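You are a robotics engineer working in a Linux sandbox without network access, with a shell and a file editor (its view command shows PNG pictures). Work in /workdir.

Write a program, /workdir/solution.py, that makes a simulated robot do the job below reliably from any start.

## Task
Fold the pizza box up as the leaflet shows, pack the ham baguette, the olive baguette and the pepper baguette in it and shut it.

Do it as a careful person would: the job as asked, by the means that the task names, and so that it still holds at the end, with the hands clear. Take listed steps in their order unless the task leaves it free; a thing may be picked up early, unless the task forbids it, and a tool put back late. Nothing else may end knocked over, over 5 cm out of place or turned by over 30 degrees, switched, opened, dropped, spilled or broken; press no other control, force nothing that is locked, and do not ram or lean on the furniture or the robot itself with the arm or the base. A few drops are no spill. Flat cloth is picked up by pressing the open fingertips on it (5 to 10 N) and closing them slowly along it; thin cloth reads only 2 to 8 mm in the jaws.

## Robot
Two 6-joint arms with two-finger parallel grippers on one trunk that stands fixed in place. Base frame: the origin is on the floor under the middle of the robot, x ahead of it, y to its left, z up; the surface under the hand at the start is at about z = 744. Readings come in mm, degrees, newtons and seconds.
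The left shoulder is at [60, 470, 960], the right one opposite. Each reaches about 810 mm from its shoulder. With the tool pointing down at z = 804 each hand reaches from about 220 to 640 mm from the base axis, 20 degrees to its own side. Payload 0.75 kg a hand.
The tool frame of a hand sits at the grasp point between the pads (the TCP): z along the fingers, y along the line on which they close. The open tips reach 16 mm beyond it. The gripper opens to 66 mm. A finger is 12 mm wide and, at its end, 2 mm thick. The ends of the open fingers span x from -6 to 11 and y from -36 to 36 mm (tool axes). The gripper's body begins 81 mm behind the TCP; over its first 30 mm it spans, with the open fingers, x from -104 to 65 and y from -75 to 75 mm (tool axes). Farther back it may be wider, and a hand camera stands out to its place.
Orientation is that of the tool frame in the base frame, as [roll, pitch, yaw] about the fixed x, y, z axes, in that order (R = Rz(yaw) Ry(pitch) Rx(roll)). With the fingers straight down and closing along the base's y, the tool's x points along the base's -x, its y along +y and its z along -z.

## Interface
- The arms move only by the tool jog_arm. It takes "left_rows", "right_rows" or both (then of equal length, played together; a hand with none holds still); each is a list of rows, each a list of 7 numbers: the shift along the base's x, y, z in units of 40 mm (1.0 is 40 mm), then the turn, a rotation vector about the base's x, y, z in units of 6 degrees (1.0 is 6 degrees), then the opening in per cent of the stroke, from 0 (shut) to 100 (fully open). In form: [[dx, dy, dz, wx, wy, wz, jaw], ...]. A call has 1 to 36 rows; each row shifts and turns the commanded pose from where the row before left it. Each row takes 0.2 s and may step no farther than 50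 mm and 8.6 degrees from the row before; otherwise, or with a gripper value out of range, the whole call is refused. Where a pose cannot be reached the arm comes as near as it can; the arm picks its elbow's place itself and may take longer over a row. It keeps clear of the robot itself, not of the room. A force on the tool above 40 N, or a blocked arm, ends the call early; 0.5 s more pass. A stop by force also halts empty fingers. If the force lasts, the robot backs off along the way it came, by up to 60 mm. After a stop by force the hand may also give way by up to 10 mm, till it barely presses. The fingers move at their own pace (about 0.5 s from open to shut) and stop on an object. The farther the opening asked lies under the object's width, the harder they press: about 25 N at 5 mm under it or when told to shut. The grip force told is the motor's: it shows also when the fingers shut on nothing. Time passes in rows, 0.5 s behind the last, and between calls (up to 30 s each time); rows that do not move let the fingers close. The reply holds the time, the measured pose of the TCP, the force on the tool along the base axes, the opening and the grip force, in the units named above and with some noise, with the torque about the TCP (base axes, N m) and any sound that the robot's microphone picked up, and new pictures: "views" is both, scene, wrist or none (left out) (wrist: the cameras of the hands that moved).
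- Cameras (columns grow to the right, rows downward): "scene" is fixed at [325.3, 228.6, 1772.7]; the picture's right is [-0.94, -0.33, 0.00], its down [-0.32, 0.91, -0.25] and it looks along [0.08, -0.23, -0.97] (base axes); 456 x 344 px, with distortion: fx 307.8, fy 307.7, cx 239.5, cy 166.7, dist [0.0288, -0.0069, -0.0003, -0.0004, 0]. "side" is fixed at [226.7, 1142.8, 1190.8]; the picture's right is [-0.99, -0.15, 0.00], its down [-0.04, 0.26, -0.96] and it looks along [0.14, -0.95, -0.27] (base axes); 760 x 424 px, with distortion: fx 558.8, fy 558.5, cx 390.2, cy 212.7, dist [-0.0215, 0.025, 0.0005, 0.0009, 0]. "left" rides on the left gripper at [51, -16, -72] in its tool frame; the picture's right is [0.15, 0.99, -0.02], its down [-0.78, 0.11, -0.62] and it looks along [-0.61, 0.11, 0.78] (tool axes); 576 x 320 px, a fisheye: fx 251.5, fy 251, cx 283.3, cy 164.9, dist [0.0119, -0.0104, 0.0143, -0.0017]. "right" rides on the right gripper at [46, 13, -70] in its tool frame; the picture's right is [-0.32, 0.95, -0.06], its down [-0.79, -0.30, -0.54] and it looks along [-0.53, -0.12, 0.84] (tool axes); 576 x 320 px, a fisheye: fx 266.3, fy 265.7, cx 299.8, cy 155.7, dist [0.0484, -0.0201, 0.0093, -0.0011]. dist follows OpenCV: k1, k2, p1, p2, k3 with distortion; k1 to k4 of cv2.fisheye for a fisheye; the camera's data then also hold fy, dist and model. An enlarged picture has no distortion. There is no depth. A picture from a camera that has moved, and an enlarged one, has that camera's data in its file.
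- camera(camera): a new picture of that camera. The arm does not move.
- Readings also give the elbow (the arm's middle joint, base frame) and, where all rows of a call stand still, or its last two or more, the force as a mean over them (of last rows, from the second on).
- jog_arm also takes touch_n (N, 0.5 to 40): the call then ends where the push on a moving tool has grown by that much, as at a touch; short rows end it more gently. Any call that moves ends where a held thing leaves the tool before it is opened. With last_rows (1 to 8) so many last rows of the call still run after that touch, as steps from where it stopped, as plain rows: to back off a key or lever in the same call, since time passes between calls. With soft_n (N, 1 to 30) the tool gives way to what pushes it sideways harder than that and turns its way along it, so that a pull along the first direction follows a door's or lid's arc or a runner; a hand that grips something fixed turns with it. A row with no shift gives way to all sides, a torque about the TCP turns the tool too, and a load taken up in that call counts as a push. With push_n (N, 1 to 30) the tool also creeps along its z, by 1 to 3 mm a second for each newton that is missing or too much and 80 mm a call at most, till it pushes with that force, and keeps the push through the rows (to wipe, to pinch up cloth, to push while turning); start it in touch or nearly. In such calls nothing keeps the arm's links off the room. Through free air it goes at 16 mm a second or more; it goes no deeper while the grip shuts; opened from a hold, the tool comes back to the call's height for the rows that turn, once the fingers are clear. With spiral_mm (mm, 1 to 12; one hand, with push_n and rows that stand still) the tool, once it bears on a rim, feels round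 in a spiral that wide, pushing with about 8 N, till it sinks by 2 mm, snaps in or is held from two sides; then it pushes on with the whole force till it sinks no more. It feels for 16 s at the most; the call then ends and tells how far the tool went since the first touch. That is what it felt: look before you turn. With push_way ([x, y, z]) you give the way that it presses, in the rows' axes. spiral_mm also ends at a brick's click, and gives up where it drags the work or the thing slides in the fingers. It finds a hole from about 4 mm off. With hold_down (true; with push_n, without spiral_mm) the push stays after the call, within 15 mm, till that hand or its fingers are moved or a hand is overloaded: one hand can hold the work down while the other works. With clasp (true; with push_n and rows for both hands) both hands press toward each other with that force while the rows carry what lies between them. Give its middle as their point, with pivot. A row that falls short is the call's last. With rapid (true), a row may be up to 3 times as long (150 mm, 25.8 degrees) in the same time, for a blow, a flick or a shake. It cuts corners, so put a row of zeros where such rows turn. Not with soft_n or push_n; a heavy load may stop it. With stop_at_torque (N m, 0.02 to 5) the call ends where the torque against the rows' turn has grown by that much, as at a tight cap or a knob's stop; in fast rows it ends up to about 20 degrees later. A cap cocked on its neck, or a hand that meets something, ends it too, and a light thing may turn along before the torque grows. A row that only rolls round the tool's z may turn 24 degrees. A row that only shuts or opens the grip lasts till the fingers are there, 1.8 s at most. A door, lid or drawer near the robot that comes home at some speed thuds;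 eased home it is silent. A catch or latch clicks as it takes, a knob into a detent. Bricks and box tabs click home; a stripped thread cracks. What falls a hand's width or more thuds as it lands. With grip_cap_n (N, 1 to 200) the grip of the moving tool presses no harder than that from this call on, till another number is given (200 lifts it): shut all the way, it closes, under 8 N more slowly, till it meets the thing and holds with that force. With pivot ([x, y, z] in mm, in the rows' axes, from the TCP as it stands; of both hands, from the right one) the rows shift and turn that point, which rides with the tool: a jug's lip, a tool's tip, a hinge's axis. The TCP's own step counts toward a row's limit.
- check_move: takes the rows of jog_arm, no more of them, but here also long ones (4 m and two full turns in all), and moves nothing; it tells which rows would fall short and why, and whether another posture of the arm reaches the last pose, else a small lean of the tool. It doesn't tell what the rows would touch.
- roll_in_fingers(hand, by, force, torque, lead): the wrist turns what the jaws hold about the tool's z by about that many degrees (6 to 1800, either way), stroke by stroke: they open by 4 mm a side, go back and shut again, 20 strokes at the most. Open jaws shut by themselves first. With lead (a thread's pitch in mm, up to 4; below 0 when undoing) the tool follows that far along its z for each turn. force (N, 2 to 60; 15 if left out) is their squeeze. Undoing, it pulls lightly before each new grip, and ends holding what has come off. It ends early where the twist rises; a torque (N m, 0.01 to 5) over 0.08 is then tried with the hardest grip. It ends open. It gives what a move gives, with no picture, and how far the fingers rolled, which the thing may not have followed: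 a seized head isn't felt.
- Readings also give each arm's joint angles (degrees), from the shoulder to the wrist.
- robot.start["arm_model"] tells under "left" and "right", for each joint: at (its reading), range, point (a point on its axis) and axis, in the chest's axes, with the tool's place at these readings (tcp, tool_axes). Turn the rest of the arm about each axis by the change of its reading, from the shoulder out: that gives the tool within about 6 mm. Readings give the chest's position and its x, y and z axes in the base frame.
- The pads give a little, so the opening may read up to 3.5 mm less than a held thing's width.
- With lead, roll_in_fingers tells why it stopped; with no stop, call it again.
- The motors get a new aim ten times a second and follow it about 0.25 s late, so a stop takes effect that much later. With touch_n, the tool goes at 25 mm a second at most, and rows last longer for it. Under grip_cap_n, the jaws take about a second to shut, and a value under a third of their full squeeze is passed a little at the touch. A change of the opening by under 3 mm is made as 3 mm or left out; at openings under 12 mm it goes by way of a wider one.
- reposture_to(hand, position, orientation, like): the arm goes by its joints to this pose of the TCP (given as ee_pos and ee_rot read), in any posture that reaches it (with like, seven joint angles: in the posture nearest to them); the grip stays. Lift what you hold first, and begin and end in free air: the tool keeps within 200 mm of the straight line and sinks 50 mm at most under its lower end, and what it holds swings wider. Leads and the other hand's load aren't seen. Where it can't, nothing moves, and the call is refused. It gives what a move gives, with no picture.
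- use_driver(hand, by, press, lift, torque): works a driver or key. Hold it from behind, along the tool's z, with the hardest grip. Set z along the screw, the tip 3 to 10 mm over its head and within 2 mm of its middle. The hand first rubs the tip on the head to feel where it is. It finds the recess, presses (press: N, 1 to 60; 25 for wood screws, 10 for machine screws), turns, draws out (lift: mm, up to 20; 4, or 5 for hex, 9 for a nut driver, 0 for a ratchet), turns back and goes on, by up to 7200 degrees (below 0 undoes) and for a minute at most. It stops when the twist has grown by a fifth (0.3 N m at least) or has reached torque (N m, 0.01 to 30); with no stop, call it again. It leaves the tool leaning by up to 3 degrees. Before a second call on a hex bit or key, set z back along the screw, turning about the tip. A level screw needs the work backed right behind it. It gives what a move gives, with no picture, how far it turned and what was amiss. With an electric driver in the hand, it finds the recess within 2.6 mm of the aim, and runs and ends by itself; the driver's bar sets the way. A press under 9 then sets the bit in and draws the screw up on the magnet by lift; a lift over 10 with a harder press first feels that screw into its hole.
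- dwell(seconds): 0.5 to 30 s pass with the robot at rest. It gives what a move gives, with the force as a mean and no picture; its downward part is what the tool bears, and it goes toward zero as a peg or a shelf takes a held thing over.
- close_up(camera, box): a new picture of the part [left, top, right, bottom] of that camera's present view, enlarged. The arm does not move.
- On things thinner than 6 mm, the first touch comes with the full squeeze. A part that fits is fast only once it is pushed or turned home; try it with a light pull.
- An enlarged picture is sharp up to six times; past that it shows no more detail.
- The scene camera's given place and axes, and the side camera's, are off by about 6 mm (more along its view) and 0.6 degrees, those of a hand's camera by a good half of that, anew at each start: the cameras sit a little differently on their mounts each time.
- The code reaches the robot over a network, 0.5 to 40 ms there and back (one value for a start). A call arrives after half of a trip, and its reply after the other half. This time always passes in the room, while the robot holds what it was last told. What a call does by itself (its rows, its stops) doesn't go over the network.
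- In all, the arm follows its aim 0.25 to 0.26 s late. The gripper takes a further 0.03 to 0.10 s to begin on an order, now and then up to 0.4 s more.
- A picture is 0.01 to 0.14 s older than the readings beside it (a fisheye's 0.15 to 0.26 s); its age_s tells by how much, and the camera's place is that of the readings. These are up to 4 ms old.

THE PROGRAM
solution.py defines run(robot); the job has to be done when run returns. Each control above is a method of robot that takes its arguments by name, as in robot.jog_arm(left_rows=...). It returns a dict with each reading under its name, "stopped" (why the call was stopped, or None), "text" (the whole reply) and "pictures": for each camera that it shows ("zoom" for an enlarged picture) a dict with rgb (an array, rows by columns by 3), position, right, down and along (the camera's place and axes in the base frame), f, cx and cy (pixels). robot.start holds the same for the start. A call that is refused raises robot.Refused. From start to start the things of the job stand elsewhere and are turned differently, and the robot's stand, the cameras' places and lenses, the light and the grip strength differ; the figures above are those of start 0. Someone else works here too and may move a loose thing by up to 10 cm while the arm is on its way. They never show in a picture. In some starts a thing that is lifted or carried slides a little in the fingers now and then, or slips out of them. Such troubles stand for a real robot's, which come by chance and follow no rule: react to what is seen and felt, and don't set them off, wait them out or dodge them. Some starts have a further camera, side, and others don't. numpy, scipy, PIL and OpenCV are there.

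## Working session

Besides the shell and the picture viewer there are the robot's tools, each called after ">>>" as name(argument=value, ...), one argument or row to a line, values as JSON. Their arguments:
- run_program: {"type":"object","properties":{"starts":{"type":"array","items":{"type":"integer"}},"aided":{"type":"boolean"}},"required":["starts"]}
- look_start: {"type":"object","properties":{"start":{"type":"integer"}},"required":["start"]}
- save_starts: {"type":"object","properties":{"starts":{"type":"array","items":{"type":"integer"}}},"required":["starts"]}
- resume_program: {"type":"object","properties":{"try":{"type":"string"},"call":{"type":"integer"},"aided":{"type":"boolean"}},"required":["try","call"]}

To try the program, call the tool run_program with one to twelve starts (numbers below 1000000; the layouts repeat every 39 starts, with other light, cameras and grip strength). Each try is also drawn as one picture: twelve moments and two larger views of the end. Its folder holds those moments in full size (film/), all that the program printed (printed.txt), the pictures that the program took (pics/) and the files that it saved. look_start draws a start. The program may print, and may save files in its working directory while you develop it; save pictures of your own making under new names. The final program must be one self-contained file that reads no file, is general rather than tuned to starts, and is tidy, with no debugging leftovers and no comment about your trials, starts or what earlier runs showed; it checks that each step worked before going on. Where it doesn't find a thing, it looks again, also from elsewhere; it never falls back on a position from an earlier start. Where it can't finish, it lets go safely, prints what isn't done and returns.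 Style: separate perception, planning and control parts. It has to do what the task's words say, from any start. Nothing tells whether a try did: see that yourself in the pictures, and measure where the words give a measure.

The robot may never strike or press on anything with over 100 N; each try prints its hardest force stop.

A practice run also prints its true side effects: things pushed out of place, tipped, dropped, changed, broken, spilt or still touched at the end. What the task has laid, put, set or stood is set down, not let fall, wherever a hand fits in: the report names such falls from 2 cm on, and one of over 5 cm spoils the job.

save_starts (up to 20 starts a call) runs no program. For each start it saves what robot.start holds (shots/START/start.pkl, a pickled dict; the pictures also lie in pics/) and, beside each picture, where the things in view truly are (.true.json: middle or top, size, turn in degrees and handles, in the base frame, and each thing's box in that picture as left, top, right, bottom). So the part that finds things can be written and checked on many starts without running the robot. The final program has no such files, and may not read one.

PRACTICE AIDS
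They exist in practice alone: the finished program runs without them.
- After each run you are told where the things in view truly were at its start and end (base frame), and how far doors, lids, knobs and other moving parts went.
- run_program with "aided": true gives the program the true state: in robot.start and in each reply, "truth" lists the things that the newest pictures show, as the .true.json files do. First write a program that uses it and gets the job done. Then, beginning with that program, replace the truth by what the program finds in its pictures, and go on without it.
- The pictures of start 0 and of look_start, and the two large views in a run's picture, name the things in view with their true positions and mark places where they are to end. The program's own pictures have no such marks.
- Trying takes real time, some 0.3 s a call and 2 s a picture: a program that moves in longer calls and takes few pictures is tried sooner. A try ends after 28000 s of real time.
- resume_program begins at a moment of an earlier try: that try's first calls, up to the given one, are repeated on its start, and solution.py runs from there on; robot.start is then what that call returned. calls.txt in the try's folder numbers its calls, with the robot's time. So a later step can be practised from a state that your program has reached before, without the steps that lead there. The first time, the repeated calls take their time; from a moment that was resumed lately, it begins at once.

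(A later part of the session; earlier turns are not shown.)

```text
truly, at the start (base frame, mm): pizza box middle [440.0, -186.0, 746.0], turned 153.0 degrees; ham baguette middle [551.0, 200.0, 758.0], turned 104.0 degrees; pizza box inside top [439.0, -188.0, 748.0], turned 153.0 degrees; olive baguette middle [403.0, 149.0, 758.0], turned 120.0 degrees; pepper baguette middle [478.0, 185.0, 758.0], turned -76.0 degrees; pizza box right side middle [336.0, -135.0, 746.0], turned to 0.0 degrees (shut 90.0, open 0.0); pizza box right front ear middle [391.0, -25.0, 746.0], turned to -0.0 degrees (shut 90.0, open 0.0); pizza box right back ear middle [283.0, -242.0, 746.0], turned to 0.0 degrees (shut 90.0, open 0.0); pizza box front wall middle [494.0, -78.0, 746.0], turned to -0.0 degrees (shut 90.0, open 0.0); pizza box wall top middle [506.0, -54.0, 746.0], turned to -0.0 degrees (shut 90.0, open 0.0); pizza box back wall middle [386.0, -294.0, 746.0], turned to -0.0 degrees (shut 90.0, open 0.0); pizza box inner wall middle [518.0, -30.0, 746.0], turned to 0.0 degrees (shut 90.0, open 0.0); baking tray middle [482.0, 182.0, 750.0], turned 109.0 degrees; pizza box left side middle [543.0, -238.0, 746.0], turned to 0.0 degrees (shut 90.0, open 0.0); pizza box left front ear middle [598.0, -128.0, 746.0], turned to -0.0 degrees (shut 90.0, open 0.0); pizza box right lid wing middle [238.0, -353.0, 746.0], turned to 0.0 degrees (shut 90.0, open 0.0)
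truly, at the end (base frame, mm): pizza box middle [319.0, -52.0, 746.0], turned 173.0 degrees; ham baguette middle [332.0, 1.0, 757.0], turned 172.0 degrees; pizza box inside top [319.0, -54.0, 748.0], turned 173.0 degrees; olive baguette middle [325.0, -51.0, 757.0], turned 172.0 degrees; pepper baguette middle [317.0, -118.0, 757.0], turned -9.0 degrees; pizza box left back ear middle [372.0, -153.0, 770.0], turned to 89.6 degrees (shut 90.0, open 0.0); baking tray middle [484.0, 182.0, 750.0], turned 109.0 degrees; pizza box back wall middle [307.0, -149.0, 770.0], turned to 87.5 degrees (shut 90.0, open 0.0); leaflet middle [738.0, -284.0, 877.0], turned -106.0 degrees; pizza box right back ear middle [243.0, -136.0, 770.0], turned to 89.7 degrees (shut 90.0, open 0.0); pizza box left lid wing middle [404.0, -67.0, 774.0], turned to 93.5 degrees (shut 90.0, open 0.0); pizza box left side middle [410.0, -64.0, 770.0], turned to 89.3 degrees (shut 90.0, open 0.0); pizza box lid middle [319.0, -59.0, 793.0], turned to 93.3 degrees (shut 90.0, open 0.0); pizza box wall top middle [332.0, 41.0, 795.0], turned to 81.0 degrees (shut 90.0, open 0.0)
truly, parts that move: pizza box right side turns from 90 (shut) to 0 (open) degrees: 0 at the start, 0 to 147 on the way, 89.3 at the end; pizza box right front ear turns from 90 (shut) to 0 (open) degrees: -0 at the start, -28.9 to 127.5 on the way, 89.6 at the end; pizza box right back ear turns from 90 (shut) to 0 (open) degrees: 0 at the start, -28.8 to 165 on the way, 89.7 at the end; pizza box front wall turns from 90 (shut) to 0 (open) degrees: -0 at the start, -0 to 90.7 on the way, 89.5 at the end; pizza box wall top turns from 90 (shut) to 0 (open) degrees: -0 at the start, -0 to 97.8 on the way, 81 at the end; pizza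 box back wall turns from 90 (shut) to 0 (open) degrees: -0 at the start, -0.7 to 90.6 on the way, 87.5 at the end; pizza box inner wall turns from 90 (shut) to 0 (open) degrees: 0 at the start, 0 to 110.3 on the way, 98 at the end; pizza box left side turns from 90 (shut) to 0 (open) degrees: 0 at the start, 0 to 147 on the way, 89.3 at the end
The box is folded, packed and shut.

start 304: the program ran to its end; ended at 1088 s after 637 calls; force stops 0; side effects: none; picture: runs/069_start304/film.png
truly, at the start (base frame, mm): pizza box middle [327.0, -212.0, 749.0], turned 171.0 degrees; ham baguette middle [447.0, 264.0, 761.0], turned 122.0 degrees; pizza box inside top [326.0, -214.0, 750.0], turned 171.0 degrees; olive baguette middle [387.0, 106.0, 761.0], turned 154.0 degrees; pepper baguette middle [405.0, 164.0, 761.0], turned 146.0 degrees; pizza box front wall middle [346.0, -93.0, 749.0], turned to -0.0 degrees (shut 90.0, open 0.0); baking tray middle [404.0, 184.0, 753.0], turned -19.0 degrees; pizza box wall top middle [350.0, -66.0, 749.0], turned to -0.0 degrees (shut 90.0, open 0.0); pizza box inner wall middle [355.0, -39.0, 749.0], turned to 0.0 degrees (shut 90.0, open 0.0); pizza box right front ear middle [232.0, -73.0, 749.0], turned to -0.0 degrees (shut 90.0, open 0.0); pizza box left front ear middle [460.0, -110.0, 749.0], turned to -0.0 degrees (shut 90.0, open 0.0); pizza box right side middle [212.0, -194.0, 749.0], turned to 0.0 degrees (shut 90.0, open 0.0); pizza box left side middle [441.0, -231.0, 749.0], turned to 0.0 degrees (shut 90.0, open 0.0); pizza box back wall middle [307.0, -331.0, 749.0], turned to -0.0 degrees (shut 90.0, open 0.0); pizza box right back ear middle [193.0, -312.0, 749.0], turned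 to 0.0 degrees (shut 90.0, open 0.0); pizza box left back ear middle [421.0, -349.0, 749.0], turned to 0.0 degrees (shut 90.0, open 0.0)
truly, at the end (base frame, mm): pizza box middle [332.0, -102.0, 749.0], turned 173.0 degrees; ham baguette middle [341.0, -39.0, 760.0], turned 173.0 degrees; pizza box inside top [332.0, -103.0, 750.0], turned 173.0 degrees; olive baguette middle [327.0, -99.0, 760.0], turned 168.0 degrees; pepper baguette middle [319.0, -160.0, 760.0], turned 170.0 degrees; leaflet middle [608.0, -371.0, 880.0], turned -90.0 degrees; pizza box left back ear middle [385.0, -202.0, 773.0], turned to 89.5 degrees (shut 90.0, open 0.0); pizza box back wall middle [320.0, -198.0, 773.0], turned to 88.9 degrees (shut 90.0, open 0.0); baking tray middle [404.0, 182.0, 753.0], turned -19.0 degrees; pizza box right back ear middle [256.0, -187.0, 773.0], turned to 89.5 degrees (shut 90.0, open 0.0); pizza box left lid wing middle [416.0, -115.0, 775.0], turned to 93.9 degrees (shut 90.0, open 0.0); pizza box lid middle [331.0, -107.0, 794.0], turned to 92.8 degrees (shut 90.0, open 0.0); pizza box left side middle [423.0, -112.0, 773.0], turned to 89.4 degrees (shut 90.0, open 0.0); pizza box right lid wing middle [247.0, -95.0, 775.0], turned to 96.8 degrees (shut 90.0, open 0.0); pizza box right side middle [241.0, -91.0, 773.0], turned to 89.4 degrees (shut 90.0, open 0.0)
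truly, parts that move: pizza box front wall turns from 90 (shut) to 0 (open) degrees: -0 at the start, -0 to 90.9 on the way, 89.5 at the end; pizza box wall top turns from 90 (shut) to 0 (open) degrees: -0 at the start, -0 to 98.2 on the way, 80.5 at the end; pizza box inner wall turns from 90 (shut) to 0 (open) degrees: 0 at the start, 0 to 109.1 on the way, 98.5 at the end; pizza box right front ear turns from 90 (shut) to 0 (open) degrees: -0 at the start, -26.6 to 137.5 on the way, 89.6 at the end; pizza box left front ear turns from 90 (shut) to 0 (open) degrees: -0 at the start, -68.8 to 131.8 on the way, 89.6 at the end; pizza box right side turns from 90 (shut) to 0 (open) degrees: 0 at the start, 0 to 145.7 on the way, 89.4 at the end; pizza box left side turns from 90 (shut) to 0 (open) degrees: 0 at the start, 0 to 157.9 on the way, 89.4 at the end; pizza box back wall turns from 90 (shut) to 0 (open) degrees: -0 at the start, -0.5 to 90.5 on the way, 88.9 at the end
The box is folded, packed and shut.

start 305: the program ran to its end; ended at 1039 s after 594 calls; force stops 0; side effects: none; picture: runs/069_start305/film.png
truly, at the start (base frame, mm): pizza box middle [387.0, -246.0, 748.0], turned -174.0 degrees; ham baguette middle [490.0, 142.0, 761.0], turned -6.0 degrees; pizza box inside top [387.0, -248.0, 750.0], turned -174.0 degrees; olive baguette middle [549.0, 245.0, 761.0], turned 143.0 degrees; pepper baguette middle [478.0, 65.0, 761.0], turned -10.0 degrees; pizza box front wall middle [373.0, -126.0, 748.0], turned to -0.0 degrees (shut 90.0, open 0.0); pizza box wall top middle [370.0, -99.0, 748.0], turned to -0.0 degrees (shut 90.0, open 0.0); pizza box inner wall middle [367.0, -72.0, 748.0], turned to 0.0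 degrees (shut 90.0, open 0.0); pizza box right front ear middle [258.0, -138.0, 748.0], turned to -0.0 degrees (shut 90.0, open 0.0); pizza box left front ear middle [488.0, -112.0, 748.0], turned to -0.0 degrees (shut 90.0, open 0.0); pizza box right side middle [272.0, -259.0, 748.0], turned to 0.0 degrees (shut 90.0, open 0.0); pizza box left side middle [502.0, -233.0, 748.0], turned to 0.0 degrees (shut 90.0, open 0.0); pizza box back wall middle [400.0, -366.0, 748.0], turned to -0.0 degrees (shut 90.0, open 0.0); pizza box right back ear middle [285.0, -379.0, 748.0], turned to 0.0 degrees (shut 90.0, open 0.0); baking tray middle [507.0, 153.0, 753.0], turned -25.0 degrees; pizza box left back ear middle [515.0, -353.0, 748.0], turned to 0.0 degrees (shut 90.0, open 0.0)
truly, at the end (base frame, mm): pizza box middle [317.0, -79.0, 748.0], turned 175.0 degrees; ham baguette middle [324.0, -25.0, 760.0], turned -6.0 degrees; pizza box inside top [317.0, -80.0, 750.0], turned 175.0 degrees; olive baguette middle [323.0, -79.0, 760.0], turned 171.0 degrees; pepper baguette middle [312.0, -146.0, 760.0], turned -6.0 degrees; pizza box left back ear middle [373.0, -177.0, 773.0], turned to 89.5 degrees (shut 90.0, open 0.0); pizza box back wall middle [309.0, -175.0, 773.0], turned to 89.1 degrees (shut 90.0, open 0.0); pizza box right back ear middle [244.0, -166.0, 773.0], turned to 89.5 degrees (shut 90.0, open 0.0); pizza box left lid wing middle [403.0, -89.0, 775.0], turned to 92.4 degrees (shut 90.0, open 0.0); baking tray middle [517.0, 142.0, 753.0], turned -25.0 degrees; pizza box left side middle [408.0, -87.0, 773.0], turned to 89.4 degrees (shut 90.0, open 0.0); pizza box lid middle [316.0, -84.0, 794.0], turned to 92.4 degrees (shut 90.0, open 0.0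); leaflet middle [765.0, -303.0, 880.0], turned -102.0 degrees; pizza box right lid wing middle [229.0, -74.0, 775.0], turned to 87.8 degrees (shut 90.0, open 0.0)
truly, parts that move: pizza box front wall turns from 90 (shut) to 0 (open) degrees: -0 at the start, -0 to 90.6 on the way, 89.5 at the end; pizza box wall top turns from 90 (shut) to 0 (open) degrees: -0 at the start, -0 to 97.7 on the way, 80.8 at the end; pizza box inner wall turns from 90 (shut) to 0 (open) degrees: 0 at the start, 0 to 109.2 on the way, 98.3 at the end; pizza box right front ear turns from 90 (shut) to 0 (open) degrees: -0 at the start, -61.7 to 141.7 on the way, 89.6 at the end; pizza box left front ear turns from 90 (shut) to 0 (open) degrees: -0 at the start, -71 to 131.8 on the way, 89.6 at the end; pizza box right side turns from 90 (shut) to 0 (open) degrees: 0 at the start, 0 to 156 on the way, 89.4 at the end; pizza box left side turns from 90 (shut) to 0 (open) degrees: 0 at the start, 0 to 158.7 on the way, 89.4 at the end; pizza box back wall turns from 90 (shut) to 0 (open) degrees: -0 at the start, -0.7 to 90.5 on the way, 89.1 at the end
The box is folded, packed and shut.

start 306: the program ran to its end; ended at 994 s after 593 calls; force stops 0; side effects: none; picture: runs/069_start306/film.png
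truly, at the start (base frame, mm): pizza box middle [453.0, -127.0, 735.0], turned 173.0 degrees; ham baguette middle [530.0, 199.0, 748.0], turned -69.0 degrees; pizza box inside top [453.0, -129.0, 737.0], turned 173.0 degrees; olive baguette middle [374.0, 223.0, 748.0], turned 110.0 degrees; pepper baguette middle [435.0, 217.0, 748.0], turned -69.0 degrees; pizza box right side middle [339.0, -112.0, 735.0], turned to 0.0 degrees (shut 90.0, open 0.0); pizza box right front ear middle [355.0, 9.0, 735.0], turned to -0.0 degrees (shut 90.0, open 0.0); baking tray middle [448.0, 209.0, 739.0], turned -89.0 degrees; pizza box right back ear middle [323.0, -231.0, 735.0], turned to 0.0 degrees (shut 90.0, open 0.0); pizza box front wall middle [469.0, -7.0, 735.0], turned to -0.0 degrees (shut 90.0, open 0.0); pizza box wall top middle [472.0, 20.0, 735.0], turned to -0.0 degrees (shut 90.0, open 0.0); pizza box inner wall middle [476.0, 46.0, 735.0], turned to 0.0 degrees (shut 90.0, open 0.0); pizza box back wall middle [438.0, -247.0, 735.0], turned to -0.0 degrees (shut 90.0, open 0.0); pizza box right lid wing middle [317.0, -351.0, 735.0], turned to 0.0 degrees (shut 90.0, open 0.0); pizza box left side middle [568.0, -142.0, 735.0], turned to 0.0 degrees (shut 90.0, open 0.0); pizza box left front ear middle [584.0, -21.0, 735.0], turned to -0.0 degrees (shut 90.0, open 0.0)
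truly, at the end (base frame, mm): pizza box middle [381.0, -31.0, 735.0], turned -177.0 degrees; ham baguette middle [381.0, 22.0, 747.0], turned 2.0 degrees; pizza box inside top [381.0, -32.0, 737.0], turned -177.0 degrees; olive baguette middle [380.0, -36.0, 747.0], turned -177.0 degrees; pepper baguette middle [381.0, -95.0, 747.0], turned 3.0 degrees; baking tray middle [450.0, 208.0, 739.0], turned -90.0 degrees; leaflet middle [719.0, -294.0, 866.0], turned -83.0 degrees; pizza box back wall middle [385.0, -127.0, 759.0], turned to 89.8 degrees (shut 90.0, open 0.0); pizza box left back ear middle [450.0, -121.0, 759.0], turned to 89.6 degrees (shut 90.0, open 0.0); pizza box right back ear middle [321.0, -127.0, 759.0], turned to 89.6 degrees (shut 90.0, open 0.0); pizza box wall top middle [376.0, 63.0, 784.0], turned to 81.8 degrees (shut 90.0, open 0.0); pizza box left front ear middle [439.0, 66.0, 760.0], turned to 89.6 degrees (shut 90.0, open 0.0); pizza box front wall middle [376.0, 66.0, 759.0], turned to 89.5 degrees (shut 90.0, open 0.0); pizza box inner wall middle [376.0, 59.0, 761.0], turned to 97.3 degrees (shut 90.0, open 0.0); pizza box lid flap middle [377.0, 56.0, 758.0], turned to 88.1 degrees (shut 90.0, open 0.0); pizza box right front ear middle [314.0, 60.0, 759.0], turned to 89.6 degrees (shut 90.0, open 0.0)
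truly, parts that move: pizza box right side turns from 90 (shut) to 0 (open) degrees: 0 at the start, 0 to 151 on the way, 89.8 at the end; pizza box right front ear turns from 90 (shut) to 0 (open) degrees: -0 at the start, -44.8 to 129.5 on the way, 89.6 at the end; pizza box right back ear turns from 90 (shut) to 0 (open) degrees: 0 at the start, -44.7 to 149 on the way, 89.6 at the end; pizza box front wall turns from 90 (shut) to 0 (open) degrees: -0 at the start, -0 to 90.6 on the way, 89.5 at the end; pizza box wall top turns from 90 (shut) to 0 (open) degrees: -0 at the start, -0 to 98.3 on the way, 81.8 at the end; pizza box inner wall turns from 90 (shut) to 0 (open) degrees: 0 at the start, 0 to 109.2 on the way, 97.3 at the end; pizza box back wall turns from 90 (shut) to 0 (open) degrees: -0 at the start, -0.5 to 90.5 on the way, 89.8 at the end; pizza box right lid wing turns from 90 (shut) to 0 (open) degrees: 0 at the start, 0 to 161.7 on the way, 94.4 at the end
Trouble in packing the pepper baguette: stopped in row 5 (left hand): the held thing left the tool; the commanded pose is now the measured one
The box is folded, packed and shut.

start 307: the program ran to its end; ended at 1031 s after 600 calls; force stops 0; side effects: none; picture: runs/069_start307/film.png
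truly, at the start (base frame, mm): pizza box middle [299.0, -111.0, 751.0], turned 175.0 degrees; ham baguette middle [402.0, 290.0, 763.0], turned 97.0 degrees; pizza box inside top [299.0, -113.0, 752.0], turned 175.0 degrees; olive baguette middle [325.0, 283.0, 763.0], turned -91.0 degrees; pepper baguette middle [256.0, 281.0, 763.0], turned -100.0 degrees; pizza box left side middle [414.0, -121.0, 751.0], turned to 0.0 degrees (shut 90.0, open 0.0); pizza box front wall middle [310.0, 9.0, 751.0], turned to -0.0 degrees (shut 90.0, open 0.0); pizza box left front ear middle [425.0, 1.0, 751.0], turned to -0.0 degrees (shut 90.0, open 0.0); pizza box wall top middle [312.0, 37.0, 751.0], turned to -0.0 degrees (shut 90.0, open 0.0); leaflet middle [571.0, -124.0, 882.0], turned -95.0 degrees; pizza box inner wall middle [315.0, 63.0, 751.0], turned to 0.0 degrees (shut 90.0, open 0.0); pizza box right side middle [184.0, -101.0, 751.0], turned to 0.0 degrees (shut 90.0, open 0.0); pizza box back wall middle [288.0, -231.0, 751.0], turned to -0.0 degrees (shut 90.0, open 0.0); pizza box left back ear middle [403.0, -241.0, 751.0], turned to 0.0 degrees (shut 90.0, open 0.0); pizza box right front ear middle [195.0, 21.0, 751.0], turned to -0.0 degrees (shut 90.0, open 0.0); pizza box right back ear middle [173.0, -220.0, 751.0], turned to 0.0 degrees (shut 90.0, open 0.0)
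truly, at the end (base frame, mm): pizza box middle [329.0, -60.0, 751.0], turned 176.0 degrees; ham baguette middle [338.0, -5.0, 763.0], turned -6.0 degrees; pizza box inside top [328.0, -62.0, 752.0], turned 176.0 degrees; olive baguette middle [334.0, -59.0, 763.0], turned -8.0 degrees; pepper baguette middle [331.0, -126.0, 763.0], turned -6.0 degrees; baking tray middle [323.0, 275.0, 754.0], turned -87.0 degrees; pizza box left back ear middle [386.0, -158.0, 775.0], turned to 89.5 degrees (shut 90.0, open 0.0); pizza box back wall middle [321.0, -157.0, 775.0], turned to 88.3 degrees (shut 90.0, open 0.0); leaflet middle [583.0, -124.0, 882.0], turned -95.0 degrees; pizza box left lid wing middle [415.0, -70.0, 779.0], turned to 91.2 degrees (shut 90.0, open 0.0); pizza box lid middle [328.0, -67.0, 798.0], turned to 92.2 degrees (shut 90.0, open 0.0); pizza box left side middle [420.0, -67.0, 775.0], turned to 89.5 degrees (shut 90.0, open 0.0); pizza box wall top middle [336.0, 33.0, 799.0], turned to 81.8 degrees (shut 90.0, open 0.0)
truly, parts that move: pizza box left side turns from 90 (shut) to 0 (open) degrees: 0 at the start, 0 to 158.8 on the way, 89.5 at the end; pizza box front wall turns from 90 (shut) to 0 (open) degrees: -0 at the start, -0.1 to 90.5 on the way, 89.5 at the end; pizza box left front ear turns from 90 (shut) to 0 (open) degrees: -0 at the start, -71.8 to 141.8 on the way, 89.6 at the end; pizza box wall top turns from 90 (shut) to 0 (open) degrees: -0 at the start, -0 to 98 on the way, 81.8 at the end; pizza box inner wall turns from 90 (shut) to 0 (open) degrees: 0 at the start, 0 to 109.1 on the way, 97.2 at the end; pizza box right side turns from 90 (shut) to 0 (open) degrees: 0 at the start, 0 to 149.3 on the way, 89.2 at the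 end; pizza box back wall turns from 90 (shut) to 0 (open) degrees: -0 at the start, -0.6 to 90.5 on the way, 88.3 at the end; pizza box left back ear turns from 90 (shut) to 0 (open) degrees: 0 at the start, -71.7 to 148.4 on the way, 89.5 at the end
The box is folded, packed and shut.

start 308: the program ran to its end; ended at 958 s after 551 calls; force stops 0; side effects: none; picture: runs/069_start308/film.png
truly, at the start (base frame, mm): pizza box middle [474.0, -59.0, 750.0], turned -179.0 degrees; ham baguette middle [341.0, 307.0, 762.0], turned 111.0 degrees; pizza box inside top [474.0, -61.0, 752.0], turned -179.0 degrees; olive baguette middle [422.0, 304.0, 762.0], turned -58.0 degrees; pepper baguette middle [489.0, 321.0, 762.0], turned -73.0 degrees; pizza box right side middle [358.0, -62.0, 750.0], turned to 0.0 degrees (shut 90.0, open 0.0); pizza box right front ear middle [355.0, 61.0, 750.0], turned to -0.0 degrees (shut 90.0, open 0.0); pizza box front wall middle [471.0, 62.0, 750.0], turned to -0.0 degrees (shut 90.0, open 0.0); pizza box right back ear middle [361.0, -182.0, 750.0], turned to 0.0 degrees (shut 90.0, open 0.0); pizza box wall top middle [470.0, 89.0, 750.0], turned to -0.0 degrees (shut 90.0, open 0.0); pizza box inner wall middle [469.0, 116.0, 750.0], turned to 0.0 degrees (shut 90.0, open 0.0); pizza box back wall middle [477.0, -180.0, 750.0], turned to -0.0 degrees (shut 90.0, open 0.0); pizza box left side middle [589.0, -56.0, 750.0], turned to 0.0 degrees (shut 90.0, open 0.0); pizza box left front ear middle [586.0, 66.0, 750.0], turned to -0.0 degrees (shut 90.0, open 0.0); baking tray middle [412.0, 316.0, 754.0], turned -94.0 degrees; pizza box right lid wing middle [374.0, -301.0, 750.0], turned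 to 0.0 degrees (shut 90.0, open 0.0)
truly, at the end (base frame, mm): pizza box middle [419.0, -8.0, 750.0], turned 166.0 degrees; ham baguette middle [435.0, 44.0, 762.0], turned -14.0 degrees; pizza box inside top [419.0, -10.0, 752.0], turned 166.0 degrees; olive baguette middle [420.0, -7.0, 762.0], turned -15.0 degrees; pepper baguette middle [405.0, -72.0, 762.0], turned -14.0 degrees; baking tray middle [412.0, 316.0, 754.0], turned -94.0 degrees; pizza box left back ear middle [460.0, -114.0, 775.0], turned to 89.6 degrees (shut 90.0, open 0.0); pizza box back wall middle [396.0, -102.0, 775.0], turned to 90.0 degrees (shut 90.0, open 0.0); pizza box wall top middle [442.0, 83.0, 799.0], turned to 80.7 degrees (shut 90.0, open 0.0); pizza box right front ear middle [381.0, 98.0, 775.0], turned to 89.6 degrees (shut 90.0, open 0.0); pizza box front wall middle [443.0, 86.0, 775.0], turned to 89.5 degrees (shut 90.0, open 0.0); pizza box right back ear middle [334.0, -83.0, 775.0], turned to 89.6 degrees (shut 90.0, open 0.0); pizza box inner wall middle [441.0, 79.0, 776.0], turned to 98.3 degrees (shut 90.0, open 0.0); pizza box lid flap middle [440.0, 76.0, 775.0], turned to 89.2 degrees (shut 90.0, open 0.0); pizza box left front ear middle [503.0, 67.0, 775.0], turned to 89.6 degrees (shut 90.0, open 0.0); pizza box lid middle [418.0, -13.0, 797.0], turned to 91.1 degrees (shut 90.0, open 0.0)
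truly, parts that move: pizza box right side turns from 90 (shut) to 0 (open) degrees: 0 at the start, 0 to 149.6 on the way, 89.2 at the end; pizza box right front ear turns from 90 (shut) to 0 (open) degrees: -0 at the start, -40 to 135.9 on the way, 89.6 at the end; pizza box front wall turns from 90 (shut) to 0 (open) degrees: -0 at the start, -0 to 90.6 on the way, 89.5 at the end; pizza box right back ear turns from 90 (shut) to 0 (open) degrees: 0 at the start, -40 to 139.5 on the way, 89.6 at the end; pizza box wall top turns from 90 (shut) to 0 (open) degrees: -0 at the start, -0 to 97.8 on the way, 80.7 at the end; pizza box inner wall turns from 90 (shut) to 0 (open) degrees: 0 at the start, 0 to 109.2 on the way, 98.3 at the end; pizza box back wall turns from 90 (shut) to 0 (open) degrees: -0 at the start, -0.4 to 90.5 on the way, 90 at the end; pizza box left side turns from 90 (shut) to 0 (open) degrees: 0 at the start, 0 to 142.8 on the way, 89.2 at the end
The box is folded, packed and shut.
```

>>> run_program(
  starts=[309,310,311],
)

```text
start 309: the program ran to its end; ended at 933 s after 556 calls; force stops 0; side effects: none; picture: runs/070_start309/film.png
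truly, at the start (base frame, mm): pizza box middle [300.0, -171.0, 743.0], turned 174.0 degrees; ham baguette middle [313.0, 345.0, 756.0], turned 16.0 degrees; pizza box inside top [300.0, -173.0, 745.0], turned 174.0 degrees; olive baguette middle [311.0, 266.0, 756.0], turned -11.0 degrees; pepper baguette middle [329.0, 173.0, 756.0], turned -18.0 degrees; pizza box front wall middle [313.0, -51.0, 743.0], turned to -0.0 degrees (shut 90.0, open 0.0); pizza box wall top middle [316.0, -24.0, 743.0], turned to -0.0 degrees (shut 90.0, open 0.0); pizza box left front ear middle [428.0, -61.0, 743.0], turned to -0.0 degrees (shut 90.0, open 0.0); pizza box inner wall middle [318.0, 3.0, 743.0], turned to 0.0 degrees (shut 90.0, open 0.0); pizza box left side middle [415.0, -183.0, 743.0], turned to 0.0 degrees (shut 90.0, open 0.0); pizza box right front ear middle [198.0, -37.0, 743.0], turned to -0.0 degrees (shut 90.0, open 0.0); pizza box right side middle [185.0, -159.0, 743.0], turned to 0.0 degrees (shut 90.0, open 0.0); pizza box back wall middle [288.0, -291.0, 743.0], turned to -0.0 degrees (shut 90.0, open 0.0); baking tray middle [323.0, 253.0, 747.0], turned 179.0 degrees; pizza box left back ear middle [403.0, -302.0, 743.0], turned to 0.0 degrees (shut 90.0, open 0.0); leaflet middle [635.0, -170.0, 874.0], turned -104.0 degrees
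truly, at the end (base frame, mm): pizza box middle [311.0, -35.0, 743.0], turned -168.0 degrees; ham baguette middle [298.0, 12.0, 755.0], turned 12.0 degrees; pizza box inside top [311.0, -36.0, 745.0], turned -168.0 degrees; olive baguette middle [307.0, -36.0, 755.0], turned 12.0 degrees; pepper baguette middle [319.0, -97.0, 755.0], turned 12.0 degrees; baking tray middle [325.0, 251.0, 747.0], turned 178.0 degrees; leaflet middle [641.0, -171.0, 874.0], turned -102.0 degrees; pizza box back wall middle [332.0, -130.0, 767.0], turned to 87.5 degrees (shut 90.0, open 0.0); pizza box left back ear middle [394.0, -112.0, 767.0], turned to 89.4 degrees (shut 90.0, open 0.0); pizza box right back ear middle [267.0, -139.0, 767.0], turned to 89.6 degrees (shut 90.0, open 0.0); pizza box left front ear middle [353.0, 70.0, 767.0], turned to 89.6 degrees (shut 90.0, open 0.0); pizza box wall top middle [292.0, 57.0, 792.0], turned to 81.1 degrees (shut 90.0, open 0.0); pizza box lid middle [313.0, -41.0, 789.0], turned to 94.0 degrees (shut 90.0, open 0.0); pizza box front wall middle [291.0, 60.0, 767.0], turned to 89.5 degrees (shut 90.0, open 0.0)
truly, parts that move: pizza box front wall turns from 90 (shut) to 0 (open) degrees: -0 at the start, -0 to 90.6 on the way, 89.5 at the end; pizza box wall top turns from 90 (shut) to 0 (open) degrees: -0 at the start, -0 to 97.4 on the way, 81.1 at the end; pizza box left front ear turns from 90 (shut) to 0 (open) degrees: -0 at the start, -29.3 to 141.4 on the way, 89.6 at the end; pizza box inner wall turns from 90 (shut) to 0 (open) degrees: 0 at the start, 0 to 109.6 on the way, 98 at the end; pizza box left side turns from 90 (shut) to 0 (open) degrees: 0 at the start, 0 to 147.2 on the way, 89.5 at the end; pizza box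 right front ear turns from 90 (shut) to 0 (open) degrees: -0 at the start, -39 to 137.4 on the way, 89.6 at the end; pizza box right side turns from 90 (shut) to 0 (open) degrees: 0 at the start, 0 to 149.3 on the way, 89.5 at the end; pizza box back wall turns from 90 (shut) to 0 (open) degrees: -0 at the start, -0.4 to 90.5 on the way, 87.5 at the end
The box is folded, packed and shut.

start 310: the program ran to its end; ended at 1047 s after 645 calls; force stops 0; side effects: olive baguette broken; pepper baguette was let fall 3 cm into its place; picture: runs/070_start310/film.png
truly, at the start (base frame, mm): pizza box middle [338.0, -238.0, 747.0], turned 172.0 degrees; ham baguette middle [436.0, 68.0, 759.0], turned -115.0 degrees; pizza box inside top [338.0, -239.0, 749.0], turned 172.0 degrees; olive baguette middle [362.0, 94.0, 759.0], turned 70.0 degrees; pepper baguette middle [513.0, 49.0, 759.0], turned 75.0 degrees; pizza box front wall middle [356.0, -118.0, 747.0], turned to -0.0 degrees (shut 90.0, open 0.0); pizza box left side middle [453.0, -255.0, 747.0], turned to 0.0 degrees (shut 90.0, open 0.0); pizza box wall top middle [360.0, -91.0, 747.0], turned to -0.0 degrees (shut 90.0, open 0.0); baking tray middle [430.0, 76.0, 751.0], turned -114.0 degrees; pizza box left front ear middle [470.0, -134.0, 747.0], turned to -0.0 degrees (shut 90.0, open 0.0); pizza box right side middle [224.0, -221.0, 747.0], turned to 0.0 degrees (shut 90.0, open 0.0); pizza box inner wall middle [364.0, -65.0, 747.0], turned to 0.0 degrees (shut 90.0, open 0.0); pizza box back wall middle [320.0, -357.0, 747.0], turned to -0.0 degrees (shut 90.0, open 0.0); pizza box right front ear middle [242.0, -100.0, 747.0], turned to -0.0 degrees (shut 90.0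, open 0.0); pizza box left back ear middle [435.0, -374.0, 747.0], turned to 0.0 degrees (shut 90.0, open 0.0); pizza box right back ear middle [206.0, -340.0, 747.0], turned to 0.0 degrees (shut 90.0, open 0.0)
truly, at the end (base frame, mm): pizza box middle [285.0, -83.0, 747.0], turned 177.0 degrees; ham baguette middle [293.0, -26.0, 758.0], turned -3.0 degrees; pizza box inside top [285.0, -84.0, 749.0], turned 177.0 degrees; olive baguette middle [287.0, -81.0, 757.0], turned -6.0 degrees; pepper baguette middle [328.0, -44.0, 777.0], turned 136.0 degrees; pizza box lid flap middle [270.0, -370.0, 899.0], turned to 51.5 degrees (shut 90.0, open 0.0); pizza box left lid wing middle [360.0, -290.0, 845.0], turned to 95.4 degrees (shut 90.0, open 0.0); pizza box lid middle [274.0, -293.0, 828.0], turned to -0.8 degrees (shut 90.0, open 0.0); leaflet middle [641.0, -392.0, 879.0], turned -106.0 degrees; pizza box right lid wing middle [189.0, -281.0, 845.0], turned to 93.2 degrees (shut 90.0, open 0.0); pizza box left back ear middle [345.0, -181.0, 772.0], turned to 85.2 degrees (shut 90.0, open 0.0); pizza box back wall middle [279.0, -199.0, 762.0], turned to 35.6 degrees (shut 90.0, open 0.0); pizza box right back ear middle [215.0, -174.0, 772.0], turned to 85.7 degrees (shut 90.0, open 0.0); pizza box left side middle [377.0, -88.0, 772.0], turned to 89.6 degrees (shut 90.0, open 0.0); baking tray middle [431.0, 77.0, 751.0], turned -114.0 degrees
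truly, parts that move: pizza box front wall turns from 90 (shut) to 0 (open) degrees: -0 at the start, -0 to 91 on the way, 89.5 at the end; pizza box left side turns from 90 (shut) to 0 (open) degrees: 0 at the start, 0 to 158.7 on the way, 89.6 at the end; pizza box wall top turns from 90 (shut) to 0 (open) degrees: -0 at the start, -0 to 98.4 on the way, 81.3 at the end; pizza box left front ear turns from 90 (shut) to 0 (open) degrees: -0 at the start, -71.6 to 132.6 on the way, 89.6 at the end; pizza box right side turns from 90 (shut) to 0 (open) degrees: 0 at the start, 0 to 145 on the way, 88.8 at the end; pizza box inner wall turns from 90 (shut) to 0 (open) degrees: 0 at the start, 0 to 109.4 on the way, 97.7 at the end; pizza box back wall turns from 90 (shut) to 0 (open) degrees: -0 at the start, -0.8 to 90 on the way, 35.6 at the end; pizza box right front ear turns from 90 (shut) to 0 (open) degrees: -0 at the start, -24.8 to 136.4 on the way, 89.6 at the end
Trouble in packing the pepper baguette: it is not where it was
Trouble in packing the pepper baguette: stopped in row 16 (left hand): the held thing left the tool; the commanded pose is now the measured one
Trouble in packing the pepper baguette: the right hand is held up
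Trouble in packing the pepper baguette: the box, the leaflet and the three baguettes are not all in sight
Trouble in packing the pepper baguette: the box, the leaflet and the three baguettes are not all in sight
Trouble in packing the pepper baguette: the box, the leaflet and the three baguettes are not all in sight
Trouble in packing the pepper baguette: the box, the leaflet and the three baguettes are not all in sight
Trouble in packing the pepper baguette: the box, the leaflet and the three baguettes are not all in sight
Trouble in packing the pepper baguette: the box, the leaflet and the three baguettes are not all in sight
Not done: packing the pepper baguette, shutting the box (it does not come right).

start 311: the program ran to its end; ended at 1014 s after 594 calls; force stops 0; side effects: none; picture: runs/070_start311/film.png
truly, at the start (base frame, mm): pizza box middle [353.0, -135.0, 737.0], turned 172.0 degrees; ham baguette middle [527.0, 249.0, 750.0], turned 20.0 degrees; pizza box inside top [353.0, -137.0, 739.0], turned 172.0 degrees; olive baguette middle [358.0, 278.0, 750.0], turned -89.0 degrees; pepper baguette middle [428.0, 255.0, 750.0], turned 73.0 degrees; baking tray middle [447.0, 263.0, 741.0], turned -108.0 degrees; pizza box right front ear middle [255.0, 2.0, 737.0], turned to -0.0 degrees (shut 90.0, open 0.0); pizza box right side middle [239.0, -120.0, 737.0], turned to 0.0 degrees (shut 90.0, open 0.0); pizza box front wall middle [370.0, -16.0, 737.0], turned to -0.0 degrees (shut 90.0, open 0.0); pizza box wall top middle [373.0, 11.0, 737.0], turned to -0.0 degrees (shut 90.0, open 0.0); pizza box inner wall middle [377.0, 38.0, 737.0], turned to 0.0 degrees (shut 90.0, open 0.0); pizza box right back ear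 middle [222.0, -239.0, 737.0], turned to 0.0 degrees (shut 90.0, open 0.0); pizza box left front ear middle [484.0, -30.0, 737.0], turned to -0.0 degrees (shut 90.0, open 0.0); pizza box left side middle [468.0, -151.0, 737.0], turned to 0.0 degrees (shut 90.0, open 0.0); pizza box back wall middle [337.0, -255.0, 737.0], turned to -0.0 degrees (shut 90.0, open 0.0); pizza box left back ear middle [451.0, -270.0, 737.0], turned to 0.0 degrees (shut 90.0, open 0.0)
truly, at the end (base frame, mm): pizza box middle [373.0, -8.0, 737.0], turned 176.0 degrees; ham baguette middle [373.0, 45.0, 750.0], turned -5.0 degrees; pizza box inside top [373.0, -10.0, 739.0], turned 176.0 degrees; olive baguette middle [372.0, -11.0, 750.0], turned -4.0 degrees; pepper baguette middle [366.0, -72.0, 750.0], turned 174.0 degrees; baking tray middle [448.0, 263.0, 741.0], turned -108.0 degrees; leaflet middle [674.0, -196.0, 869.0], turned -92.0 degrees; pizza box wall top middle [379.0, 85.0, 786.0], turned to 81.0 degrees (shut 90.0, open 0.0); pizza box left back ear middle [431.0, -106.0, 762.0], turned to 89.6 degrees (shut 90.0, open 0.0); pizza box back wall middle [366.0, -105.0, 762.0], turned to 89.8 degrees (shut 90.0, open 0.0); pizza box front wall middle [380.0, 89.0, 762.0], turned to 89.5 degrees (shut 90.0, open 0.0); pizza box inner wall middle [379.0, 81.0, 763.0], turned to 98.1 degrees (shut 90.0, open 0.0); pizza box left front ear middle [442.0, 81.0, 762.0], turned to 89.6 degrees (shut 90.0, open 0.0); pizza box lid flap middle [379.0, 78.0, 762.0], turned to 88.7 degrees (shut 90.0, open 0.0); pizza box right front ear middle [317.0, 90.0, 762.0], turned to 89.6 degrees (shut 90.0, open 0.0); pizza box right back ear middle [301.0, -97.0, 762.0], turned to 89.6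 degrees (shut 90.0, open 0.0)
truly, parts that move: pizza box right front ear turns from 90 (shut) to 0 (open) degrees: -0 at the start, -51 to 146.3 on the way, 89.6 at the end; pizza box right side turns from 90 (shut) to 0 (open) degrees: 0 at the start, 0 to 152.6 on the way, 89.3 at the end; pizza box front wall turns from 90 (shut) to 0 (open) degrees: -0 at the start, -0 to 90.6 on the way, 89.5 at the end; pizza box wall top turns from 90 (shut) to 0 (open) degrees: -0 at the start, -0.1 to 97.7 on the way, 81 at the end; pizza box inner wall turns from 90 (shut) to 0 (open) degrees: 0 at the start, 0 to 109.5 on the way, 98.1 at the end; pizza box right back ear turns from 90 (shut) to 0 (open) degrees: 0 at the start, -50.9 to 151.9 on the way, 89.6 at the end; pizza box left front ear turns from 90 (shut) to 0 (open) degrees: -0 at the start, -72.3 to 138.8 on the way, 89.6 at the end; pizza box left side turns from 90 (shut) to 0 (open) degrees: 0 at the start, 0 to 158.9 on the way, 89.3 at the end
The box is folded, packed and shut.
```

```bash
cd /workdir && ls runs/070_start310/pics/*.png | sed 's/.*\///;s/.png//' | tail -105 | head -42 | tr '\n' ' '; sed -n '505,560p' runs/070_start310/calls.txt | awk '{printf "%s:%s:%s ",$1,$2,substr($4,1,3)}'; ls dev | tr '\n' ' '; cat dev/res.py; cat dev/e20.py | head -60
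```

```text
476_zoom 477_left 478_right 493_zoom 494_left 495_right 498_zoom 499_left 500_right 512_zoom 513_left 514_right 517_zoom 518_scene 519_zoom 522_right 525_right 530_zoom 531_right 535_zoom 536_scene 537_zoom 540_right 543_right 548_zoom 549_right 553_zoom 554_scene 555_zoom 557_zoom 558_scene 559_zoom 562_zoom 563_right 569_zoom 570_right 572_zoom 573_scene 574_zoom 577_left 580_left 585_zoom 505:879.2:jog 506:880.2:dwe 507:880.2:clo 508:880.3:cam 509:883.3:jog 510:886.5:jog 511:891.1:jog 512:891.1:clo 513:891.2:cam 514:892.3:clo 515:896.3:jog 516:896.3:clo 517:896.4:cam 518:897.5:clo 519:910.8:jog 520:911.9:dwe 521:911.9:clo 522:911.9:cam 523:916.6:jog 524:918.1:jog 525:918.1:che 526:919.3:jog 527:920.3:dwe 528:920.3:clo 529:920.4:cam 530:924.3:jog 531:924.4:clo 532:924.4:cam 533:925.5:clo 534:932.4:jog 535:933.4:dwe 536:933.5:cam 537:934.9:jog 538:935.9:dwe 539:935.9:cam 540:937.5:jog 541:937.6:che 542:938.9:jog 543:942.9:jog 544:943.0:clo 545:943.0:cam 546:944.1:clo 547:951.2:jog 548:952.2:dwe 549:952.2:cam 550:953.6:jog 551:954.7:dwe 552:954.7:cam 553:957.7:jog 554:960.3:jog 555:964.5:jog 556:966.0:jog 557:966.1:che 558:967.2:jog 559:971.8:jog 560:971.9:clo accept.py backs.py catches.py dbg.py dry.py e1.py e10.py e11.py e12.py e13.py e14.py e15.py e16.py e17.py e18.py e19.py e2.py e20.py e21.py e3.py e4.py e5.py e6.py e7.py e8.py e9.py ed.py endm.py ends.py errs.py ff.py fit0.py fit1.py foldtest.py forces.py kin0.py lib0.py load.py loaflib.py loafset.pkl loafset.py meet.py meet2.py moved.py pinch.py pinch2.py rec.py res.py rolls.py rolls2.py rolls3.py rooms.pkl rt.py shape.py sides.py sides2.py slip.py stop.py tabs.py top.py top2.py tr.py u.py why.py # emits the state of run RUN after call N as source, for resume_program (job state: as it was when call N+1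 returned)
import sys,pickle,glob,base64,zlib,os
run,n=sys.argv[1].split(':'); n=int(n); d=glob.glob(f'/workdir/runs/{run}*')[0]; L=pickle.load(open(d+'/log.pkl','rb')); e=L[n-1]; nx=L[min(n,len(L)-1)]
st=d.split('start')[1].split('_')[0]; s=pickle.load(open(sorted(glob.glob(f'/workdir/runs/*start{st}/start.pkl')+glob.glob(f'/workdir/runs/*start{st}_*/start.pkl'))[-1],'rb'))
for h in e['st']: e['st'][h]['zero']=nx['st'][h]['zero']
print("RESUME=pickle.loads(__import__('zlib').decompress(__import__('base64').b64decode(%r)))"%base64.b64encode(zlib.compress(pickle.dumps(dict(n=n,st=e['st'],job=nx['job'],extra=e.get('extra'),TF=e.get('TF',{}),arm_model=s['arm_model'],cams={k:dict(v,rgb=v['rgb']*0+99) for k,v in s['pictures'].items() if k in('scene','side')})))))
# tracing only: the job itself uses no truth
print=say
_up=Eyes.update
def _up2(self,views):
    record(self,views); ok=_up(self,views); say(len(LOG),'see',ok,self.tracker.told,versus(JOB[0])); return ok
Eyes.update=_up2
_ff=find_fold
def find_fold(box,pictures,name,sp):
    a,m=_ff(box,pictures,name,sp); say(f'  fold {name}: {a[name]:.0f} ({m:.0f}) true {TF[name]:.0f}',*(f'{k} {v:.0f}/{TF[k]:.0f}' for k,v in list(a.items())[1:])); return a,m
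def off(p,n): return (f'{p[0]-EXTRA[n]["centre"][0]:.0f},{p[1]-EXTRA[n]["centre"][1]:.0f},{wrap(p[3]-EXTRA[n]["yaw"],180):.0f}' if n in EXTRA else f'@{p[0]:.0f},{p[1]:.0f},{p[3]:.0f}')
_fr=Eyes.find_room
def _fr2(self,*e):
    t=time.process_time(); r=_fr(self,*e)
    say(len(LOG),f'room {time.process_time()-t:.0f}s',*([None] if not r else [off(r[0],'leaflet'),off(r[1][0],'baking tray'),f'{r[1][1][0]:.0f}',*(n[0]+off(p,n+' baguette') for n,p in r[2].items())])); return r
Eyes.find_room=_fr2
_fl=Eyes.find_loaf
def _fl2(self,h,l):
    r=_fl(self,h,l); say(len(LOG),'loaf',None if r is None else r-l); return r
Eyes.find_loaf=_fl2
def timed(name):
    f=getattr(Planner,name)
    def g(self,*a):
        t=time.process_time(); p=f(self,*a)
        say(f' plan {name} P={len(self.places)} {time.process_time()-t:.1f}s',*([None] if p.box is None else [f'{p.cost:.1f}',p.box.origin[:2].round(),round(p.box.yaw),p.hands[0],*(f'sc{s.cost:.1f}' for s in p.strokes)])); return p
    setattr(Planner,name,g)
timed('for_packing'); timed('in_turn')
_ach=Job.achieve
def _ach2(self,name,*a):
    if name.startswith(UNTIL): raise Trouble('halt')
    say('==',len(LOG),name); _ach(self,name,*a)
Job.achieve=_ach2
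_run=run
def run(robot):
    try: _run(robot)
    finally: savelog()
_fo=Rig.follow
def _fo2(self,arm,keys,*a,**k):
    _fo(self,arm,keys,*a,**k)
    if keys[-1].mark in('crease','set','tabs','over') or k.get('grip_cap_n',200)<200 or k.get('carrying'): _note(JOB[0],keys[-1],arm)
Rig.follow=_fo2
```

```bash
cd /workdir && python3 - <<'E'
import glob,cv2,numpy as np
fs=[f for f in sorted(glob.glob('runs/070_start310/pics/*.png')) if int(f.split('/')[-1][:3])>=574 and 'scene' not in f][:12]
ims=[]
for f in fs:
    im=cv2.resize(cv2.imread(f),(400,270),interpolation=cv2.INTER_AREA); cv2.putText(im,f.split('/')[-1][:-4],(5,262),0,0.7,(0,0,255),2); ims.append(im)
cv2.imwrite('/tmp/ends.png',np.vstack([np.hstack(ims[i:i+4]) for i in range(0,12,4)]))
E
sed -n '560,600p' runs/070_start310/calls.txt | awk '{printf "%s:%s:%s ",$1,$2,substr($4,1,3)}'
```

```text
560:971.9:clo 561:972.0:cam 562:973.0:clo 563:980.5:jog 564:981.5:dwe 565:981.5:cam 566:983.2:jog 567:984.2:dwe 568:984.3:cam 569:987.5:jog 570:989.0:jog 571:989.0:che 572:990.4:jog 573:994.6:jog 574:994.6:clo 575:994.7:cam 576:995.8:clo 577:997.3:jog 578:997.3:clo 579:997.4:cam 580:998.5:clo 581:1000.5:jog 582:1000.6:clo 583:1000.6:cam 584:1001.8:clo 585:1003.4:jog 586:1003.5:clo 587:1003.5:cam 588:1004.7:clo 589:1006.2:jog 590:1006.2:clo 591:1006.3:cam 592:1007.5:clo 593:1009.5:jog 594:1009.6:clo 595:1009.6:cam 596:1010.8:clo 597:1012.3:jog 598:1012.4:clo 599:1012.5:cam 600:1013.6:clo 
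```

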